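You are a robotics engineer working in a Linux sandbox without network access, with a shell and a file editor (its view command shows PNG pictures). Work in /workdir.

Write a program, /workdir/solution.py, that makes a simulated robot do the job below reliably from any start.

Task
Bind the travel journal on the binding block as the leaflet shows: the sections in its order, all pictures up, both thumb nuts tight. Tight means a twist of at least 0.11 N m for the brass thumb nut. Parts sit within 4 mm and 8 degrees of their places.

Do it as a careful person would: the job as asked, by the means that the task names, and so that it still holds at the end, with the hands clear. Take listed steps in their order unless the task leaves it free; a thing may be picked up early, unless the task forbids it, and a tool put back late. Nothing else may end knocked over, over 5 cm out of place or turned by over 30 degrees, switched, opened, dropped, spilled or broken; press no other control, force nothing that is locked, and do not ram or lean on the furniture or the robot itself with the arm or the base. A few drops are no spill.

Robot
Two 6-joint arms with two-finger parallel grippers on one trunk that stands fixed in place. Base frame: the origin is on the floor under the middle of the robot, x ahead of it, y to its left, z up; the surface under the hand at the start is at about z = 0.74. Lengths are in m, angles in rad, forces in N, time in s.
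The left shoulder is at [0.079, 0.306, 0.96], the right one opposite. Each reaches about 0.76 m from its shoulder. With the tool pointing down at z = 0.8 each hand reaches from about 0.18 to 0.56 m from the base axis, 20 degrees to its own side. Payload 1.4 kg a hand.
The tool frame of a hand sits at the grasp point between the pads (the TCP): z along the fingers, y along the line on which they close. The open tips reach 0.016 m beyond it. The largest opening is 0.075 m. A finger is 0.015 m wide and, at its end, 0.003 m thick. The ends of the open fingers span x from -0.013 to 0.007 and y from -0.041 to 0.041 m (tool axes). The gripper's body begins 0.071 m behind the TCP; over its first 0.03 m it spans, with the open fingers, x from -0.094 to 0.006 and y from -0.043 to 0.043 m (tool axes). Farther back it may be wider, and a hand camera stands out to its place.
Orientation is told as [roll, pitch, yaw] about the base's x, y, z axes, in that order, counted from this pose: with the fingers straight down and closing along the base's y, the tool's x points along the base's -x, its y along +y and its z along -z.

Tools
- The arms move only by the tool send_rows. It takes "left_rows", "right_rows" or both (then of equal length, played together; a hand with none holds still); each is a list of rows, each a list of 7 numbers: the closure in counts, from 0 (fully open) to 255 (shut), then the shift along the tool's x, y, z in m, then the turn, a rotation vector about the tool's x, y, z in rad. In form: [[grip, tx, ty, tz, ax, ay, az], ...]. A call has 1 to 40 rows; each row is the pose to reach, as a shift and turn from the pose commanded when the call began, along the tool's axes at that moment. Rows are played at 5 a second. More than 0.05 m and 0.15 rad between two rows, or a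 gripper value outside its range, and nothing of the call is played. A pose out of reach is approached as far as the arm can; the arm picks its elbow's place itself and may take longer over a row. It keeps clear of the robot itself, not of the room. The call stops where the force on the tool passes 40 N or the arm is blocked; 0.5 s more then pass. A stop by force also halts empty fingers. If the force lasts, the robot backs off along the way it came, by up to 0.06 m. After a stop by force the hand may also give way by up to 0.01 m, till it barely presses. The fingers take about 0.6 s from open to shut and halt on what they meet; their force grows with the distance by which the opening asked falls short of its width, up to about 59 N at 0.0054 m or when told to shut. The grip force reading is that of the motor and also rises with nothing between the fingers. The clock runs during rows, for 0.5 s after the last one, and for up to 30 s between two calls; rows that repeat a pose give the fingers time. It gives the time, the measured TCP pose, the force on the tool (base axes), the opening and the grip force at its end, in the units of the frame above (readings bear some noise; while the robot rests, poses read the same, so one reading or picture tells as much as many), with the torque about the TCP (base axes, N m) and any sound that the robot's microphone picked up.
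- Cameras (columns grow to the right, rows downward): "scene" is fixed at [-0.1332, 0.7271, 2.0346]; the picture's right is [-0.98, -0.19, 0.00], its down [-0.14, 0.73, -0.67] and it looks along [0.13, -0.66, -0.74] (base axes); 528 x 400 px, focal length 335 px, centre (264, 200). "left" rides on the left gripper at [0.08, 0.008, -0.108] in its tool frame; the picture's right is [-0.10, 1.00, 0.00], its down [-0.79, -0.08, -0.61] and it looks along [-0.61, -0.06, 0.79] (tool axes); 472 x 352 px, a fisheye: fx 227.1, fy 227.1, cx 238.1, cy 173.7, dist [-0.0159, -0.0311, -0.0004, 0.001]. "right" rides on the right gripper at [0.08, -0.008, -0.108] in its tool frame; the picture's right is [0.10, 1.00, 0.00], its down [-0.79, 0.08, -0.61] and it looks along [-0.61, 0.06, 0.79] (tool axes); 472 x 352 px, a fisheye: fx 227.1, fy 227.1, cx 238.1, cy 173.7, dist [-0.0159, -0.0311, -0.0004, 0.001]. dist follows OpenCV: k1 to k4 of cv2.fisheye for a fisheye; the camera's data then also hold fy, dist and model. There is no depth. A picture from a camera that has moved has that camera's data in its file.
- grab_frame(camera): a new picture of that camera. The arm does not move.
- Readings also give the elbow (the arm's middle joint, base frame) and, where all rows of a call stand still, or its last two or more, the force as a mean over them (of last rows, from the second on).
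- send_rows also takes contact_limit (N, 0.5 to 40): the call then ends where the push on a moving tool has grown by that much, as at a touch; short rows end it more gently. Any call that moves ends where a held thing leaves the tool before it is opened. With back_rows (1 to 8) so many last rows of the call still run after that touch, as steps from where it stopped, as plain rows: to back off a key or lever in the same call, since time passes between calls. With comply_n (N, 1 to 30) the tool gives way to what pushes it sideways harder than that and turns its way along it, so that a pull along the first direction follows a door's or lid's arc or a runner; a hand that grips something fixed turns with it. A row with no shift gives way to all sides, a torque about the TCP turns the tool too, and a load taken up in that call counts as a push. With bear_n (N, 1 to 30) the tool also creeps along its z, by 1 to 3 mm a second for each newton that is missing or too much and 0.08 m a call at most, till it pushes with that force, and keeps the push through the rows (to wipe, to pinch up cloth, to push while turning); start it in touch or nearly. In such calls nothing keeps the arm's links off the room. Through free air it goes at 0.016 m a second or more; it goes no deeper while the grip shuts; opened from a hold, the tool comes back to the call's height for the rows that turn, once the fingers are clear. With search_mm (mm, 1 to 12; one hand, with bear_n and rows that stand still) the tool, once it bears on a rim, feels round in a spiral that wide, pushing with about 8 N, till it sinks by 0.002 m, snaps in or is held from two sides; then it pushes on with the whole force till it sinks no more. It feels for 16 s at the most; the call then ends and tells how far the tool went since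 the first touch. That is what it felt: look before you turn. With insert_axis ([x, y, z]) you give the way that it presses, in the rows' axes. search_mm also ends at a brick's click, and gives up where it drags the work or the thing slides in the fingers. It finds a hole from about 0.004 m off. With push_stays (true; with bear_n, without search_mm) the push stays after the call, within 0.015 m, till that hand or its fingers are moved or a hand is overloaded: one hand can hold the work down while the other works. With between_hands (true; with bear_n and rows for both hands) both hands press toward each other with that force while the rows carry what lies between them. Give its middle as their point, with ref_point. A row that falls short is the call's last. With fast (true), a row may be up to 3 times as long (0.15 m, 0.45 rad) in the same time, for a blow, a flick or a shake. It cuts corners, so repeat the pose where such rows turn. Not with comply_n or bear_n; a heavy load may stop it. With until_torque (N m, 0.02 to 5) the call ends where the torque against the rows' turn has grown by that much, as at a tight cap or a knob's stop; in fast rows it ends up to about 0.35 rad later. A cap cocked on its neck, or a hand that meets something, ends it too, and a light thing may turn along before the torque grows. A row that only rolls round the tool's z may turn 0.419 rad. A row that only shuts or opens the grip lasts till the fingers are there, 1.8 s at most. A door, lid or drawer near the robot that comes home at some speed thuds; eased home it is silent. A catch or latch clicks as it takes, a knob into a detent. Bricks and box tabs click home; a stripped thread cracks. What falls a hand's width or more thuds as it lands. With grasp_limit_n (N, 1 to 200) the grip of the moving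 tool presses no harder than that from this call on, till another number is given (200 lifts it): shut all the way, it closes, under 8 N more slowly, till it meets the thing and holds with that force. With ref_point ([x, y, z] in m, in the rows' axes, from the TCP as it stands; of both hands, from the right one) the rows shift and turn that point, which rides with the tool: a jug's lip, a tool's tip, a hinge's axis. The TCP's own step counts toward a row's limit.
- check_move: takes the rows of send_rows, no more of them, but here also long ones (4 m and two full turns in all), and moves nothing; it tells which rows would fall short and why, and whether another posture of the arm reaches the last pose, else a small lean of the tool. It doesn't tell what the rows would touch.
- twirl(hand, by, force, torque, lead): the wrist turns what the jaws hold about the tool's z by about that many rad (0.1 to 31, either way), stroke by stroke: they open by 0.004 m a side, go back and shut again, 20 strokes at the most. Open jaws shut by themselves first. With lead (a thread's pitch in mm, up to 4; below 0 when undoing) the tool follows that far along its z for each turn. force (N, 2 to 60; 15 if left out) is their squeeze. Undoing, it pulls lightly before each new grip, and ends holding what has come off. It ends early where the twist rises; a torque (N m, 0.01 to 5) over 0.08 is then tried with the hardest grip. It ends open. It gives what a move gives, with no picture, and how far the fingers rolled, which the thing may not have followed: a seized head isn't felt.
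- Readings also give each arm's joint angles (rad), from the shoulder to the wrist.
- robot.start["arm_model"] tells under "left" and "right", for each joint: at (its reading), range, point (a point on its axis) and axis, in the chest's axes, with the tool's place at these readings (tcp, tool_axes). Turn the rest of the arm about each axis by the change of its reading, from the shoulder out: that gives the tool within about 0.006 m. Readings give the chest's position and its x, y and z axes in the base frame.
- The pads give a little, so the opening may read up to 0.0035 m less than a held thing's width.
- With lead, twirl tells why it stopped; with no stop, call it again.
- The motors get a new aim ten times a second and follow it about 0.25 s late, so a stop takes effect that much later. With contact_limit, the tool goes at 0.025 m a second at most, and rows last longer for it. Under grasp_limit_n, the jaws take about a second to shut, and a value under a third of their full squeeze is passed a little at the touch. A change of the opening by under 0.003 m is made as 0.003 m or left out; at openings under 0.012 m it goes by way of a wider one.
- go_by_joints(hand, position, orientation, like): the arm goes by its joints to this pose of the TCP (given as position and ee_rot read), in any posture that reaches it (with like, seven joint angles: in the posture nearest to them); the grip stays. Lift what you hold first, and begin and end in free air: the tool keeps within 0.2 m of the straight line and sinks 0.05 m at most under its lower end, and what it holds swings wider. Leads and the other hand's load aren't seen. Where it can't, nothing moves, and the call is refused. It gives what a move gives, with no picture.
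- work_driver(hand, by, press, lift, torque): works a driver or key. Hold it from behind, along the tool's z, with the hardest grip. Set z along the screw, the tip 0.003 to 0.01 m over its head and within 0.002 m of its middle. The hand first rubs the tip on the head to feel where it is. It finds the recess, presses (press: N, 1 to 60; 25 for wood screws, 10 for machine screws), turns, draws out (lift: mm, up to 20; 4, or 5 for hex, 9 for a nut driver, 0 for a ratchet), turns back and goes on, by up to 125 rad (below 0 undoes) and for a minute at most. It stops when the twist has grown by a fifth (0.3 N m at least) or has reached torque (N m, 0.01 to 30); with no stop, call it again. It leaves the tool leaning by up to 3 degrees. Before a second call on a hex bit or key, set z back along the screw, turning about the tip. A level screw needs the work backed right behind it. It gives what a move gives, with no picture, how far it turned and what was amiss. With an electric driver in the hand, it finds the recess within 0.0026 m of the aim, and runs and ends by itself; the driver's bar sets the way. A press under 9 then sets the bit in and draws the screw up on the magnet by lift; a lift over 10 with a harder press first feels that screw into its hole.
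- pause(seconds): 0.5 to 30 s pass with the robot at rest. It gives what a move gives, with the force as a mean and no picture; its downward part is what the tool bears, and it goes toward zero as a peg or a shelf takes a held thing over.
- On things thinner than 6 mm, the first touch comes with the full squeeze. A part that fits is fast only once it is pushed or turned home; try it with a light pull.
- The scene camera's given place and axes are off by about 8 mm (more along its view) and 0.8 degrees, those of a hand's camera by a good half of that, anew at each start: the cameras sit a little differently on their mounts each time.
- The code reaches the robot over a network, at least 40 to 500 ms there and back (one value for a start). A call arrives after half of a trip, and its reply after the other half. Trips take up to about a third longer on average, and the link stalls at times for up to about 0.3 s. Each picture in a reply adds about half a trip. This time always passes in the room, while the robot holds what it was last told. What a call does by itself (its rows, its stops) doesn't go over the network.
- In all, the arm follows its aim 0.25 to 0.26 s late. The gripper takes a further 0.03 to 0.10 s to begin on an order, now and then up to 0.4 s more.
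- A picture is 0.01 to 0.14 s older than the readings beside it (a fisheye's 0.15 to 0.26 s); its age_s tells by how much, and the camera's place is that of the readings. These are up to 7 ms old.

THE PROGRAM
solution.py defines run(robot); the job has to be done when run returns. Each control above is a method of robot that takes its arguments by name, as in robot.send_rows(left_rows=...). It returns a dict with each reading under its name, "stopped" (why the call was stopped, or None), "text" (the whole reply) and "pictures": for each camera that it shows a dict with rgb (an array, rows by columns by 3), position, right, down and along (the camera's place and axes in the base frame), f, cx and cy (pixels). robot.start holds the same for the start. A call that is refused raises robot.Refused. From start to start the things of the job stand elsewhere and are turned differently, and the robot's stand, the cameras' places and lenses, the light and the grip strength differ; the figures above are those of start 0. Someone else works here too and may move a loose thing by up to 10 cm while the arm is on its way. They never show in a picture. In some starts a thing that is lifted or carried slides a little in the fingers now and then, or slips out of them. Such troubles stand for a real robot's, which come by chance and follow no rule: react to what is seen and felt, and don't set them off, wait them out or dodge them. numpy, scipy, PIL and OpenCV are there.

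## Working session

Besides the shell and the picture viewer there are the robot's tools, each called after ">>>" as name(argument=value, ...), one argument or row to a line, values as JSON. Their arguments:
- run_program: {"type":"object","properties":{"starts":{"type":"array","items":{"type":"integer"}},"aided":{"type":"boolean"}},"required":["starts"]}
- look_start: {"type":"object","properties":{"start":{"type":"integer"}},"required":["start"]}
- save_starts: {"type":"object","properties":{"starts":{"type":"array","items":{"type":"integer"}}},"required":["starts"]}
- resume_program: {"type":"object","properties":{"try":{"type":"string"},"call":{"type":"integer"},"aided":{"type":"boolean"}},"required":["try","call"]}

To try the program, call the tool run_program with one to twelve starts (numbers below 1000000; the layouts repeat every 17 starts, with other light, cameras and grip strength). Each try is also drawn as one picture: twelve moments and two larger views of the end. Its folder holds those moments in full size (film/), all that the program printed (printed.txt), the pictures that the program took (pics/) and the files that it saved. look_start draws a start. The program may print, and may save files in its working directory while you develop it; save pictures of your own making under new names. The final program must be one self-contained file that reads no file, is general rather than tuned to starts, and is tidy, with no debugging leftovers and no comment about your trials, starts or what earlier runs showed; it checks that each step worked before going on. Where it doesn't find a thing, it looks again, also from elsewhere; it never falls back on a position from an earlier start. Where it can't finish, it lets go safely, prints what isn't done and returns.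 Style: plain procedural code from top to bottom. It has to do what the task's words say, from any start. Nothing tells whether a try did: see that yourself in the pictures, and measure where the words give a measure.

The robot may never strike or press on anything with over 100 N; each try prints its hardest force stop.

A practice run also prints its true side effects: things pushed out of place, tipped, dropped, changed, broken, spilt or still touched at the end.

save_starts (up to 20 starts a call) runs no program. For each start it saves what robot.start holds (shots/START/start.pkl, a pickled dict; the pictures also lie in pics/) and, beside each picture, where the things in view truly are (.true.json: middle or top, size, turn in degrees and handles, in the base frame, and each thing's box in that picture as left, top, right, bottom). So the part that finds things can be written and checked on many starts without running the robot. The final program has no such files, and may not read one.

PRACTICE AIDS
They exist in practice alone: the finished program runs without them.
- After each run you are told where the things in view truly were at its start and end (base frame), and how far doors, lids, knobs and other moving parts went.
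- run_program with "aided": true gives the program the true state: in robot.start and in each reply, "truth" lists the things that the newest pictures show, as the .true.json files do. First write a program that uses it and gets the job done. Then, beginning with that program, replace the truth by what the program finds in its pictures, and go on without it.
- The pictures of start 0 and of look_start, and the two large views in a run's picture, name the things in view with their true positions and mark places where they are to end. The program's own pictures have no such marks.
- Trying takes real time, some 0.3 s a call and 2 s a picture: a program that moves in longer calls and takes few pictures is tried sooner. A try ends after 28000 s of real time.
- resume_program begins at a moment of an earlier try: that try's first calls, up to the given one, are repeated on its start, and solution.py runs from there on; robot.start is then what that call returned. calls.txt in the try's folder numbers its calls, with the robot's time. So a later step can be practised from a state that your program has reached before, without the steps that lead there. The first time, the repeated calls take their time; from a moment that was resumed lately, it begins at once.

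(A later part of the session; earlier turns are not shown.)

```bash
cd /workdir && wc -l src/*.py
```

```text
   155 src/10_geometry.py
   309 src/20_camera.py
   293 src/30_arms.py
   223 src/40_models.py
   153 src/42_spotting.py
   166 src/45_travel.py
   144 src/50_survey.py
   191 src/52_finding.py
   289 src/55_grasps.py
   194 src/60_handling.py
   204 src/70_steps.py
    86 src/80_screwing.py
    38 src/90_run.py
  2445 total
```

```bash
cd /workdir && cat src/70_steps.py
```

```text
# ---------------------------------------------------------------- the bar, the plates and the rings

# Where to try next after a miss: along the line of sight and across it.
RETRIES = 1e-3 * np.array([(0, 0), (0, 0), (2, 0), (-2, 0), (0, 1.5), (0, -1.5), (4, 0), (-4, 0), (1, 0), (-1, 0)])
POSTS_SPREAD = np.array([0.001, 0.001, 0.0003, 0.005, 0.005, 0.02])


def retry_offset(view, point, retry):
    toward = unit((view.T[:3, 3] - point) * (1, 1, 0))
    return retry[0] * toward + retry[1] * np.cross(UP, toward)


def too_high(arm, T, point):
    """How far a point of the held thing is above where it would be with the thing at T."""
    return apply(tool_of(arm) @ arm.held.T, point)[2] - apply(T, point)[2]


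def enter(job, arm, T, point, depth):
    """Lowers the held thing through the pose where a point of it should enter, and on by depth.

    The shoulder alone brings it there, so that no other joint's friction can spoil the aim. Returns the depth missed.
    """
    at, height = apply(arm.held.T, point), apply(T, point)[2]
    q = arm.q + arm.play
    inside = sunk(arm, q, at, height - 0.0015)
    path = [q + share * (inside - q) for share in eased(abs(inside - q)[1], 0.005)]
    path += straight_path(arm, tool_at(arm, inside), shifted(tool_at(arm, inside), UP * (0.0015 - depth)), 0.02)
    follow(job, arm, path)
    return too_high(arm, shifted(T, UP * -depth), point)


def line_up(job, arm, T, point, within):
    """Holds the held thing a little above a pose, so that a point of it is on target when the shoulder sinks."""
    goal, at = hold_at(arm, T), apply(arm.held.T, point)
    above = tool_at(arm, sunk(arm, joints_at(arm, goal), at, apply(T, point)[2] + 0.0045))
    move(job, arm, shifted(above, UP * 0.003), above, speed=0.05)
    settle(job, arm, goal, at, within, tries=6, ahead=True)


def look_at_block(job, arm):
    """A picture by the carrying hand, and the block's pose in it; once the posts stand on it, they show it too."""
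    view = look(job, arm)
    see_held(job, view)
    seen = see_block(job, view)
    B = job.things["block"].T if seen is None else seen
    if arm.held.name != "bar":
        lowest, tips = stack_height(job) + 0.007, (0, 0, POST_TOP)
        fit = fit_outline(past_load(view), B @ POCKET, lambda eye: post_edges(eye, lowest), POSTS_SPREAD, (3, 2, 2))
        if fit.support > 0.5:
            return view, between(shifted(B, apply(fit.T, tips) - apply(B @ POCKET, tips)), job.things["block"].T, 0.35)
    if seen is None:
        job.things["block"].sure = False
        raise RuntimeError("the block is not where it was")
    return view, B


def bar_is_seated(job):
    view = look_at(job, apply(job.things["block"].T @ POCKET, (0, 0, 0.03)), 0.07)
    B = see(job, past_things(job, view, ["bar"]), "block", seen=0.2)
    seat = (job.things["block"].T if B is None else B) @ POCKET
    fit = fit_small(placed(view), seat, "bar", (0.002, 0.002, 0.001, 0.05, 0.05, 0.04))
    posts = np.array([(0, y, z) for y in (POST_Y, -POST_Y) for z in (0, POST_TOP)])
    return fit.support > 0.6 and np.linalg.norm(apply(fit.T, posts) - apply(seat, posts), axis=1).max() < 0.0032


def stand_bar_on_block(job, goals):
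    """Stands the bar on the block beside its pocket, where it rights itself and can be taken anew at a known height."""
    B = job.things["block"].T
    spots = [goal_at(B @ flat_pose(u, 0, 0.005, yaw), 3 * abs(u), 1, BLOCK_Z) for u in (-0.025, 0, 0.025, 0.05)
             for yaw in np.arange(24) * np.pi / 12]
    plan = fetch(job, "bar", stops_for(job, "bar", spots, goals, 0.03), 0.03)
    travel(job, plan.arm, within_reach(plan.arm, hold_at(plan.arm, shifted(plan.goal.T, UP * 0.015))))
    plan.goal.T = look_at_block(job, plan.arm)[1] @ inverse(B) @ plan.goal.T
    put_down(job, plan.arm, plan.goal)


def set_bar(job):
    seats = [POCKET, POCKET @ flat_pose(0, 0, 0, np.pi)]
    goals = [goal_at(job.things["block"].T @ seat, slant_cost=4) for seat in seats]
    find(job, "bar")
    if abs(job.things["bar"].T[2, 3] - BLOCK_Z) > 0.002 or is_lying(job.things["bar"].T):
        stand_bar_on_block(job, goals)
    goals = [goal_at(job.things["block"].T @ seat, slant_cost=4) for seat in seats]
    plan = fetch(job, "bar", goals, 0.03)
    arm, rim = plan.arm, seats[plan.goal is goals[1]] @ pose(-POCKET[2, 3] * UP)
    for retry in RETRIES * 0.6:
        travel(job, arm, hold_at(arm, shifted(job.things["block"].T @ rim, UP * 0.016)), BLOCK_Z + 0.012)
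        view, B = look_at_block(job, arm)
        T = slid_to(view, B @ rim, BLOCK_Z)
        T = shifted(T, retry_offset(view, T[:3, 3], retry))
        line_up(job, arm, T, (0, 0, 0), (0.0004, 0.001, 0.035, 0.01))
        if enter(job, arm, T, (0, 0, 0), 0.006) < 0.004:
            break
    else:
        raise RuntimeError("the bar does not go into its pocket")
    let_go(job, arm)
    if not bar_is_seated(job):
        raise RuntimeError("the bar is not in its pocket")
    note_on_block(job, "bar", POCKET)


def beside(arm, T, B):
    """The tool pose moved off the block's side, toward the robot, so that the camera sees past the load."""
    across = B[:3, 1] * -np.sign(B[:3, 1] @ turn((0, 0, bearing(arm, T[:3, 3])[0]))[:, 0])
    options = np.array([shifted(T, way * across) for way in (0.09, 0.075, 0.06, -0.075)])
    return within_reach(arm, options[np.minimum(room_at(arm, options)[1], 0).argmax()])


def plate_is_down(job, arm, name, seat):
    for view in (lambda: look(job, arm), lambda: look_at(job, apply(job.things["block"].T, seat[:3, 3]), 0.06)):
        T = job.things["block"].T @ seat
        fit = fit_outline(view(), T, outline_of(name), (0.003, 0.003, 0.002, 0.02, 0.02, 0.05), (8, 5, 3, 2, 2))
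        if fit.support > 0.45 and np.linalg.norm(apply(fit.T, HOLES) - apply(T, HOLES), axis=1).max() < 0.005 and lean_of(fit.T) < 0.06:
            return True
    return False


def lay_plate(job, name):
    seat = pose((0, 0, stack_height(job) + thickness(name)))
    entry = POCKET[2, 3] + POST_TOP + thickness(name)
    plan = fetch(job, name, [goal_at(shifted(job.things["block"].T @ seat, UP * 0.013), slant_cost=1)], entry - seat[2, 3] - 0.008)
    arm, holes = plan.arm, HOLES.mean(0)
    for retry in RETRIES:
        B = job.things["block"].T
        travel(job, arm, beside(arm, hold_at(arm, B @ pose((0, 0, entry + 0.008))), B), B[2, 3] + entry)
        view, B = look_at_block(job, arm)
        B = shifted(B, retry_offset(view, apply(B, holes), retry))
        for _ in range(3):
            line_up(job, arm, B @ pose((0, 0, entry)), holes, (0.0007, 0.001, 0.035, 0.015))
            if see_held(job, look(job, arm)) < 0.0012:
                break
        tips = apply(hold_at(arm, np.eye(4)), hand_points(arm.opening))[:, 2].min()
        release = seat[2, 3] - thickness(name) - min(tips, -thickness(name) - 0.003) + 0.0015
        if enter(job, arm, B @ pose((0, 0, entry)), holes, min(0.01, entry - release)) < 0.0045:
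            break
        lift(job, arm, 0.01)
    else:
        raise RuntimeError("the %s does not go over the posts" % name)
    if release < entry - 0.012:
        move(job, arm, hold_at(arm, B @ pose((0, 0, release))), speed=0.04)
        if too_high(arm, B @ pose((0, 0, release)), holes) > 0.007:
            raise RuntimeError("the %s sticks on the posts" % name)
    let_go(job, arm)
    if not plate_is_down(job, arm, name, seat):
        raise RuntimeError("the %s does not lie on the stack" % name)
    note_on_block(job, name, seat)


def thread_ring(job, name, hole, half, depth, lowest):
    """Puts a washer or a nut over a post and lets it go there; half is half its height, and depth how far it is lowered."""
    tip = hole + (0, 0, POCKET[2, 3] + POST_TOP)
    spot = apply(job.things["block"].T, tip)
    plan = fetch(job, name, [goal_at(flat_pose(*spot, yaw), slant_cost=9) for yaw in np.arange(24) * np.pi / 12], half + 0.016)
    arm, R = plan.arm, plan.goal.T[:3, :3]
    away = unit((spot - (hold_at(arm, plan.goal.T) @ arm.mount)[:3, 3]) * (1, 1, 0))
    for retry in RETRIES:
        travel(job, arm, within_reach(arm, hold_at(arm, pose(spot + 0.008 * away + UP * (half + 0.02), R))), 0.835)
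        view, B = look_at_block(job, arm)
        spot = apply(B, tip) + retry_offset(view, apply(B, tip), retry)
        line_up(job, arm, pose(spot + UP * half, R), (0, 0, 0), (0.0005, 0.001, 0.05, 0.1))
        if enter(job, arm, pose(spot + UP * half, R), (0, 0, 0), depth) < depth - 0.0035:
            break
    else:
        raise RuntimeError("the %s does not go over its post" % name)
    let_go(job, arm, 0.015)
    seat = pose(hole + (0, 0, lowest))
    T = shifted(job.things["block"].T @ seat, (spot - apply(job.things["block"].T, tip)) * (0.5, 0.5, 0))
    for view in (lambda: look(job, arm), lambda: look_at(job, T[:3, 3], 0.04, 0.75)):
        fit = fit_small(view(), T, kind_of(name))
        if fit.support > 0.5 and np.linalg.norm(fit.T[:3, 3] - T[:3, 3]) < 0.0045:
            return note_on_block(job, name, seat)
    raise RuntimeError("the %s is not on its post" % name)


def put_washer(job, name, hole):
    thread_ring(job, name, hole, WASHER_HEIGHT / 2, 0.007, stack_height(job) + WASHER_HEIGHT / 2)


def put_nut(job, name, hole):
    thread_ring(job, name, hole, NUT_HEIGHT / 2, 0.007, POCKET[2, 3] + POST_TOP)


def square_stack(job):
    """Evens up the stack's sides between the fingers."""
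    find_block(job)
    B, width = job.things["block"].T, 2 * PLATE_HALF[1]
    grasps = [grasp((u, 0, 0.012), yaw, tilt, roll, width, 12 * (0.06 - u) + abs(tilt) + 20 * abs(roll), -0.001, spare=0.019)
              for u in np.arange(-0.03, 0.07, 0.015) for yaw in (0, np.pi) for tilt in np.radians((-24, -12, 0, 12, 24, 33))
              for roll in (0, -0.03, 0.03)]
    plan = plan_move(job, "block", None, grasps, [goal_at(B)], 0.045)
    if plan is None:
        return
    arm = plan.arm
    arm.gap = FULL_OPENING
    travel(job, arm, shifted(B @ plan.grasp.T, UP * 0.048))
    seen = see_block(job, look(job, arm))
    T = (B if seen is None else seen) @ plan.grasp.T
    move(job, arm, shifted(T, UP * 0.044), T, speed=0.04)
    settle(job, arm, T, within=(0.0007, 0.002, 0.015, 0.015), tries=3)
    set_grip(job, arm, 0, 10, 8)
    set_grip(job, arm, FULL_OPENING, rows=4)
    lift(job, arm, 0.048)
```

```bash
cd /workdir && cat src/60_handling.py src/52_finding.py
```

```text
# ---------------------------------------------------------------- taking and putting down

PLATE_IN_HAND = np.array([0.003, 0.0005, 0.002, 0.02, 0.05, 0.01])
SMALL_IN_HAND = np.array([0.002, 0.0005, 0.002, 0.008, 0.005, 0.008])
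PLATE_SLIDES = list(product((0,), (0, 0.003), (0, -0.07, 0.07, -0.14, 0.14)))
SMALL_SLIDES = [(x, 0, 0) for x in (0, -0.002, 0.002, -0.004, 0.004, -0.006, 0.006)]


def grips(arm, width):
    return width - 0.0045 < arm.opening < width + 0.003


def hold_at(arm, T):
    """The tool pose that puts the held thing at T."""
    return T @ inverse(arm.held.T)


def lift(job, arm, height, speed=0.05):
    move(job, arm, within_reach(arm, shifted(tool_of(arm), UP * height)), speed=speed, rest=1)


def see_held(job, view):
    """Measures how the held thing sits in the fingers, where it may have slid or tipped. Returns how far it has.

    A small part looks the same when it is nearer and higher, so its height is kept as it was felt.
    """
    arm, held, tool = view.arm, view.arm.held, tool_at(view.arm, view.q)
    if not grips(arm, held.grasp.width):
        raise RuntimeError("the %s has left the fingers" % held.name)
    small, fits = held.name not in PAINTS, []
    for x, z, pitch in SMALL_SLIDES if small else PLATE_SLIDES:
        guess = tool @ pose(PAD_POINT + (x, 0, z), turn((0, pitch, 0))) @ pose(-PAD_POINT) @ held.T
        lever = np.kron(np.eye(2), tool[:3, :3])
        lever[:3, 3:] = np.cross(tool[:3, :3].T, guess[:3, 3] - apply(tool, PAD_POINT)).T
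        covariance = lever @ np.diag((SMALL_IN_HAND if small else PLATE_IN_HAND) ** 2) @ lever.T
        if small:
            covariance -= np.outer(covariance[2], covariance[2]) / (covariance[2, 2] + 1e-9)
            fits.append(fit_outline(view, slid_to(view, guess, (tool @ held.T)[2, 3]), outline_of(held.name), covariance, (3, 2, 2)))
        else:
            fits.append(fit_flat(view, guess, outline_of(held.name), covariance, (6, 4, 3, 2)))
        if fits[0].support > 0.8:
            break
    fit = max(fits, key=lambda fit: worth(fit) * ((1.9 if small else 1.3) if fit is fits[0] else 1))
    if fit.support < (0.65 if small else 0.45) or fit.seen < 0.3:
        return 0.0
    before, held.T = held.T, inverse(tool) @ fit.T
    return np.linalg.norm(apply(held.T, corners_of(held.name)) - apply(before, corners_of(held.name)), axis=1).max()


def pick(job, name, plan):
    """Takes a thing; False if it was not as expected."""
    arm, g, thing = plan.arm, plan.grasp, job.things[name]
    arm.gap = g.gap
    above = thing.T @ g.T
    job.failed_grasps.append(above)
    above = shifted(above, UP * (apply(thing.T, corners_of(name))[:, 2].max() + 0.01 - apply(above, hand_points(g.gap))[:, 2].min()))
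    travel(job, arm, within_reach(arm, above))
    view = look(job, arm)
    T = see(job, view, name)
    if T is None or (name == "back" and holes_first(view, T) is not T):
        job.things[name].sure = False
        return False
    goal = T @ g.T
    move(job, arm, shifted(goal, UP * 0.008), goal, speed=0.03)
    settle(job, arm, goal, within=(0.001, 0.0008, 0.015, 0.02), tries=3)
    before = tool_of(arm)
    blocked = before[2, 3] - goal[2, 3] > 0.003
    if not blocked:
        set_grip(job, arm, 0, GRIP_FORCE[kind_of(name)], 7)
    if blocked or not grips(arm, g.width):
        job.things[name].sure = False
        set_grip(job, arm, g.gap, rows=4)
        lift(job, arm, 0.03)
        return False
    arm.held = Record(name=name, T=inverse(before) @ T, points=corners_of(name), grasp=g, origin=T)
    arm.held.T[1, 3] -= apply(arm.held.T, g.point)[1]
    del job.things[name], job.failed_grasps[-1]
    lift(job, arm, 0.02, speed=0.04)
    see_held(job, look(job, arm))
    return True


def let_go(job, arm, rise=0.03):
    held = arm.held
    job.things[held.name], arm.held = thing_at(tool_of(arm) @ held.T, sure=False), None
    set_grip(job, arm, held.grasp.gap, rows=4)
    lift(job, arm, rise)


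def put_down(job, arm, goal):
    """Puts the held thing down at a stop on its way."""
    name, origin = arm.held.name, arm.held.origin
    travel(job, arm, within_reach(arm, hold_at(arm, shifted(goal.T, UP * 0.015))))
    see_held(job, look(job, arm))
    T = hold_at(arm, goal.T)
    lowest = apply(goal.T, corners_of(name))[:, 2].min() if name in PAINTS else apply(T, load_points(arm))[:, 2].min()
    T = shifted(T, UP * (goal.floor + 0.0005 - lowest))
    move(job, arm, shifted(T, UP * 0.008), T, speed=0.03)
    let_go(job, arm)
    thing = job.things[name]
    if name in PAINTS:
        job.things[name] = thing_at(levelled(thing.T, goal.floor + thickness(name)), level=abs(goal.floor - REST_Z) < 1e-6)
    else:
        stance = thing.T if is_lying(thing.T) else upright(thing.T)
        height = goal.floor - TABLE_Z + table_height(stance, kind_of(name))
        job.things[name] = thing_at(shifted(stance, UP * (height - stance[2, 3])), goal.floor == BLOCK_Z, not is_lying(origin))


def slide(job, name, contact, direction, length):
    """Slides a thing with the shut fingertips, after the plates that lie in its way."""
    length, ahead = free_way(job, name, contact, direction, length)
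    if ahead:
        find(job, ahead)
        gap = (job.things[ahead].T[:3, 3] - job.things[name].T[:3, 3]) @ direction - 2 * PLATE_HALF[1]
        if gap - length < FINGER_ROOM:
            slide(job, ahead, contact, direction, length - gap + FINGER_ROOM + 0.004)
            gap = (job.things[ahead].T[:3, 3] - job.things[name].T[:3, 3]) @ direction - 2 * PLATE_HALF[1]
            length = min(length, gap - 0.8 * FINGER_ROOM)
    hook = plan_hook(job, name, contact, direction, length) if length > 0.003 else None
    if hook is None:
        return
    arm, thing = hook.arm, job.things[name]
    arm.gap = 0.0
    top = apply(thing.T, corners_of(name))[:, 2].max()
    rise = top + 0.008 - apply(hook.first, hand_points(0))[:, 2].min()
    travel(job, arm, within_reach(arm, shifted(hook.first, UP * rise)))
    move(job, arm, hook.first, speed=0.03)
    settle(job, arm, hook.first, within=(0.003, 0.001, 0.05, 0.05), tries=2)
    job.things[name] = thing_at(pushed(thing.T, contact, direction, length), sure=False)
    move(job, arm, hook.last, speed=0.03)
    move(job, arm, within_reach(arm, shifted(hook.last, UP * rise - 0.004 * direction)), rest=1)
    find(job, name)


def fetch(job, name, goals, rise):
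    """Takes a thing in a grasp that suits one of the goals. It may be slid nearer or change hands on the way."""
    stops = 0
    for _ in range(12):
        find(job, name)
        T = job.things[name].T
        grasps = grasps_for(name, T)
        direct = None if is_lying(T) else plan_move(job, name, T, grasps, goals, rise)
        plan = direct
        if direct is None or (direct.cost > 2 and stops < 2):
            relay = plan_move(job, name, T, grasps, stops_for(job, name, spare_places(job, name, T), goals, rise), 0.015)
            plan = relay if relay and (direct is None or relay.cost < direct.cost) else direct
        way = plan_slide(job, name) if plan is None or plan.grasp.cost > 1.3 else None
        if way and (plan is None or (way.short < 0.02 and name in PAINTS)):
            slide(job, name, way.contact, way.direction, way.length)
            if distance(job.things[name].T, T) > 0.005:
                continue
        if plan is None:
            raise RuntimeError("there is no way to take the %s" % name)
        if pick(job, name, plan):
            if plan is direct:
                return plan
            put_down(job, plan.arm, plan.goal)
            stops += 1
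    raise RuntimeError("the %s could not be taken" % name)


def free_hands(job):
    """After a mishap: notes what was lost, puts down what is still held and lifts the hands."""
    for arm in job.arms.values():
        take_readings(job, job.robot.pause(seconds=1.0))
        held = arm.held
        if held and not grips(arm, held.grasp.width):
            job.things[held.name] = thing_at(levelled(tool_of(arm) @ held.T, REST_Z), sure=False)
            arm.held = None
        elif held:
            lift(job, arm, max(TRAVEL_Z - apply(tool_of(arm), load_points(arm))[:, 2].min(), 0.001), speed=0.03)
            g = Record(**{**vars(held.grasp), "T": inverse(held.T)})
            plan = plan_move(job, held.name, None, [g], spare_places(job, held.name, tool_of(arm) @ held.T), 0.015, [arm])
            floor = apply(held.origin, corners_of(held.name))[:, 2].min()
            put_down(job, arm, plan.goal if plan else goal_at(held.origin, floor=floor))
        elif arm.opening < arm.gap - 0.002 or (arm.gap == 0 and arm.opening > 0.002):
            set_grip(job, arm, min(arm.opening + 0.012, FULL_OPENING), rows=4)


def persist(job, step, *arguments):
    """Tries a step till it has worked; after a few mishaps the last one is passed on."""
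    mishap = None
    for _ in range(6):
        try:
            if mishap:
                free_hands(job)
            if "block" in job.things and not job.things["block"].sure:
                find_block(job)
            return step(job, *arguments)
        except (RuntimeError, job.robot.Refused) as error:
            mishap = error
    raise RuntimeError(mishap)


# ---------------------------------------------------------------- looking again

def fits_well(fit, seen=0.4):
    return fit.support > 0.6 and fit.seen > seen


def lean_of(T):
    return np.arccos(np.clip(T[2, 2], -1, 1))


def hole_contrast(view, T):
    """How much a plate's holes stand out from it, or None if they are out of sight."""
    contrasts = []
    for hole in HOLES:
        inner, outer = (colour_at(view, apply(T, hole + ring(radius, 0))) for radius in (0.0015, 0.006))
        if inner is not None and outer is not None:
            contrasts.append(np.linalg.norm(inner - outer) / (np.linalg.norm(outer) + 20))
    return np.mean(contrasts) if contrasts else None


def holes_first(view, T):
    """The pose of a plain plate, turned round if its holes show at the other end."""
    turned = T @ flat_pose(0, 0, 0, np.pi)
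    here, there = hole_contrast(view, T), hole_contrast(view, turned)
    return turned if here is not None and there is not None and there > 2 * here + 0.08 else T


def see(job, view, name, outline=None, seen=0.4):
    """A thing's pose as this view has it, if it is about where it was last; the arms learn from the sighting."""
    thing, outline = job.things[name], outline or outline_of(name)
    if name not in FLAT_THINGS:
        fit = fit_small(view, thing.T, kind_of(name), STANDING * (0.5, 0.5, 0.5, 1, 1, 1))
        if fit.merit < 0.4 and (fit.support < 0.7 or fit.seen < 0.8):
            return None
        return slid_to(view, fit.T, thing.T[2, 3]) if thing.level else fit.T
    fit = fit_flat(view, thing.T, outline, STANDING * (1, 1, 0.5, 1, 1, 0.6) if thing.level else 2 * CLOSE)
    if not fits_well(fit, seen):
        return None
    if not thing.level:
        return fit.T
    free = fit_outline(view, fit.T, outline, 3 * CLOSE, (3, 2))
    if distance(fit.T, thing.T) > 0.004 or abs(wrap(yaw_of(fit.T) - yaw_of(thing.T))) > 0.02:
        thing = job.things[name] = thing_at(levelled(fit.T, thing.T[2, 3]), level=True)
    note_sighting(job, view, free, thing)
    calibrate(job, 1)
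    T = inverse(view.T) @ fit.T
    fit = fit_outline(placed(view), levelled(view.T @ T, (view.T @ T)[2, 3]), outline, STANDING * (1, 1, 0.5, 1, 1, 0.6), (3, 2))
    return levelled(fit.T, fit.T[2, 3])


def resting(job, T, kind):
    """A small part's pose, moved to the nearest height at which such a part rests there."""
    floors = (TABLE_Z, BOARD_Z, PEG_Z) if kind == "washer" else (TABLE_Z, BOARD_Z)
    if any((np.abs(apply(inverse(rest), T[:3, 3])[:2]) < rest_boxes(name)[0][1][:2]).all() for name, rest in job.rests.items()):
        floors = (TRAY_Z, REST_Z)
    if (np.abs(apply(inverse(job.things["block"].T), T[:3, 3])[:2]) < BLOCK_HALF).all():
        floors = (BLOCK_Z + BLOCK_BASE, BLOCK_Z + stack_height(job))
    steps = np.array(floors) - TABLE_Z + table_height(T, kind) - T[2, 3]
    step = steps[np.abs(steps).argmin()]
    return shifted(T, UP * step) if abs(step) < 0.0045 else T


def has_room(job, T, name):
    """Whether a small part could be there, within reach and not inside another thing."""
    middle = apply(T, corners_of(name).mean(0, keepdims=True))
    return middle[0, 0] < 0.73 and clearance(obstacles(job, [name], rests=False), middle)[0] > 0


def inspect_small(job, name):
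    """Looks at a small part from two sides; False if it is not to be seen near its last place."""
    kind, thing, sightings = kind_of(name), job.things[name], []
    others = [other for other in job.things if other != name and other not in FLAT_THINGS]
    for swing in (-0.75, 0.75, 0):
        middle = apply(thing.T, corners_of(name).mean(0))
        view = past_things(job, look_at(job, middle, 0.07 if kind == "bar" else 0.05, swing), others)
        fits = [fit_small(view, thing.T, kind)] + spot_small(past_things(job, view, FLAT_THINGS), kind)
        fit = max(fits, key=lambda fit: fit.merit - 2 * distance(fit.T, thing.T))
        if fit.merit > 0.5 and distance(fit.T, thing.T) < 0.16:
            sightings.append((view, fit))
            place = agreed_places(sightings, kind)[0]
            agreed = (place.misses < 0.0065).sum() > 1
            thing.T = resting(job, place.T if agreed else fit.T, kind)
            if agreed and has_room(job, thing.T, name):
                if kind == "bar":
                    for view, _ in sightings[-2:]:
                        thing.T = fit_small(view, thing.T, kind, (0.001, 0.001, 0.001, 0.03, 0.03, 0.03)).T
                return True
        elif not sightings and swing > 0:
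            break
    return False


def plate_places(view, name, heights):
    """The poses at which a picture shows this plate."""
    fits = [spot_flat(view, name, z, 2 * ROUGH) for z in heights]
    return sorted([fit for fit in fits if fit], key=lambda fit: -fit.count)


def inspect_plate(job, name):
    """Looks at a plate from above; False if it is not to be seen near its last place."""
    for swing in (0, 0.75):
        last = job.things[name].T
        view = look_at(job, last[:3, 3], 0.09, swing)
        fits = [fit_outline(view, last, outline_of(name), ROUGH, (10, 7, 5, 3, 2, 2))]
        if fits[0].support < 0.9 or fits[0].seen < 0.55:
            fits += plate_places(view, name, (last[2, 3], REST_Z + thickness(name)))
            fits += [fit_flat(view, levelled(fit.T, last[2, 3]), outline_of(name), 1.5 * CLOSE) for fit in fits if fit.support > 0.4]
        fit = max(fits, key=worth)
        if fit.support > 0.65 and fit.seen > 0.55:
            T = holes_first(view, fit.T) if name == "back" else fit.T
            tops = [floor + thickness(name) for floor in (REST_Z, TABLE_Z) if abs(floor + thickness(name) - T[2, 3]) < 0.0045]
            level = bool(tops) and lean_of(T) < 0.03
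            job.things[name] = thing_at(levelled(T, tops[0]) if level else T, level)
            if distance(T, last) < 0.05:
                return True
    return False


def views_round(job, point):
    return [look_at(job, point + offset, 0.12, swing) for offset, swing in (
        ((0, 0, 0), 0), ((-0.03, 0.06, 0), 1.1), ((-0.03, -0.06, 0), -1.1), ((-0.1, 0, 0), 0))]


def likely_places(job, views, name):
    if name in PAINTS:
        fits = [fit for view in views for fit in plate_places(view, name, (TABLE_Z + 0.01, BLOCK_Z + 0.015))]
        return [fit.T for fit in sorted(fits, key=lambda fit: -fit.count)[:2]]
    others = [other for other in job.things if other != name]
    places = small_places(job, views, kind_of(name), others)[:2]
    places += small_places(job, views, kind_of(name), [other for other in others if other not in FLAT_THINGS])[:2]
    return [place.T for place in places if place.weight > 0.4 and has_room(job, place.T, name)]


def find(job, name):
    """Makes sure where a thing is: it looks where the thing was, then round that place, then everywhere."""
    inspect = inspect_plate if name in PAINTS else inspect_small
    if name in job.things and (job.things[name].sure or inspect(job, name)):
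        job.things[name].sure = True
        return
    last = job.things.pop(name, None)
    for search in range(0 if last else 1, 3):
        views = survey_views(job, (0.05 * (search - 1), 0, 0)) if search else views_round(job, np.r_[last.T[:2, 3], REST_Z])
        for T in likely_places(job, views, name):
            job.things[name] = thing_at(T, sure=False)
            if inspect(job, name):
                job.things[name].sure = True
                return
            del job.things[name]
    raise RuntimeError("the %s is not to be found" % name)


def stack_height(job):
    return sum(thickness(name) for name, thing in job.things.items() if name in PAINTS and thing.on_block is not None)


def note_on_block(job, name, T):
    """Notes that a part has its place, given in the block's frame."""
    job.things[name] = thing_at(job.things["block"].T @ T)
    job.things[name].on_block = T


def see_block(job, view):
    """The block's pose as this view has it; what lies on the block goes with it."""
    loaded = "bar" in job.things and job.things["bar"].on_block is not None
    clear = past_load(view)
    if loaded:
        clear = without(clear, apply(job.things["block"].T, box_corners((-0.087, -0.031, 0), (0.087, 0.031, stack_height(job)))))
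    B = see(job, clear, "block", block_outline(not loaded), 0.15)
    placed(view)
    for thing in job.things.values():
        if thing.on_block is not None:
            thing.T = job.things["block"].T @ thing.on_block
    return B


def find_block(job):
    """Finds the block again, by the top plate once it bears one."""
    stack = [name for name, thing in job.things.items() if name in PAINTS and thing.on_block is not None]
    top = max(stack, key=lambda name: job.things[name].on_block[2, 3]) if stack else "block"
    for swing, away in ((0, 0.1), (0.75, 0.14), (-0.75, 0.14)):
        view = look_at(job, job.things[top].T[:3, 3], away, swing)
        if see_block(job, view) is not None:
            job.things["block"].sure = True
            return
        fit = spot_flat(view, top, job.things[top].T[2, 3], CLOSE)
        if fit:
            turned = abs(wrap(yaw_of(fit.T) - yaw_of(job.things["block"].T))) > np.pi / 2
            job.things["block"] = thing_at(levelled(fit.T @ flat_pose(0, 0, 0, np.pi * turned), BLOCK_Z), level=True)
    raise RuntimeError("the block is not to be found")
```

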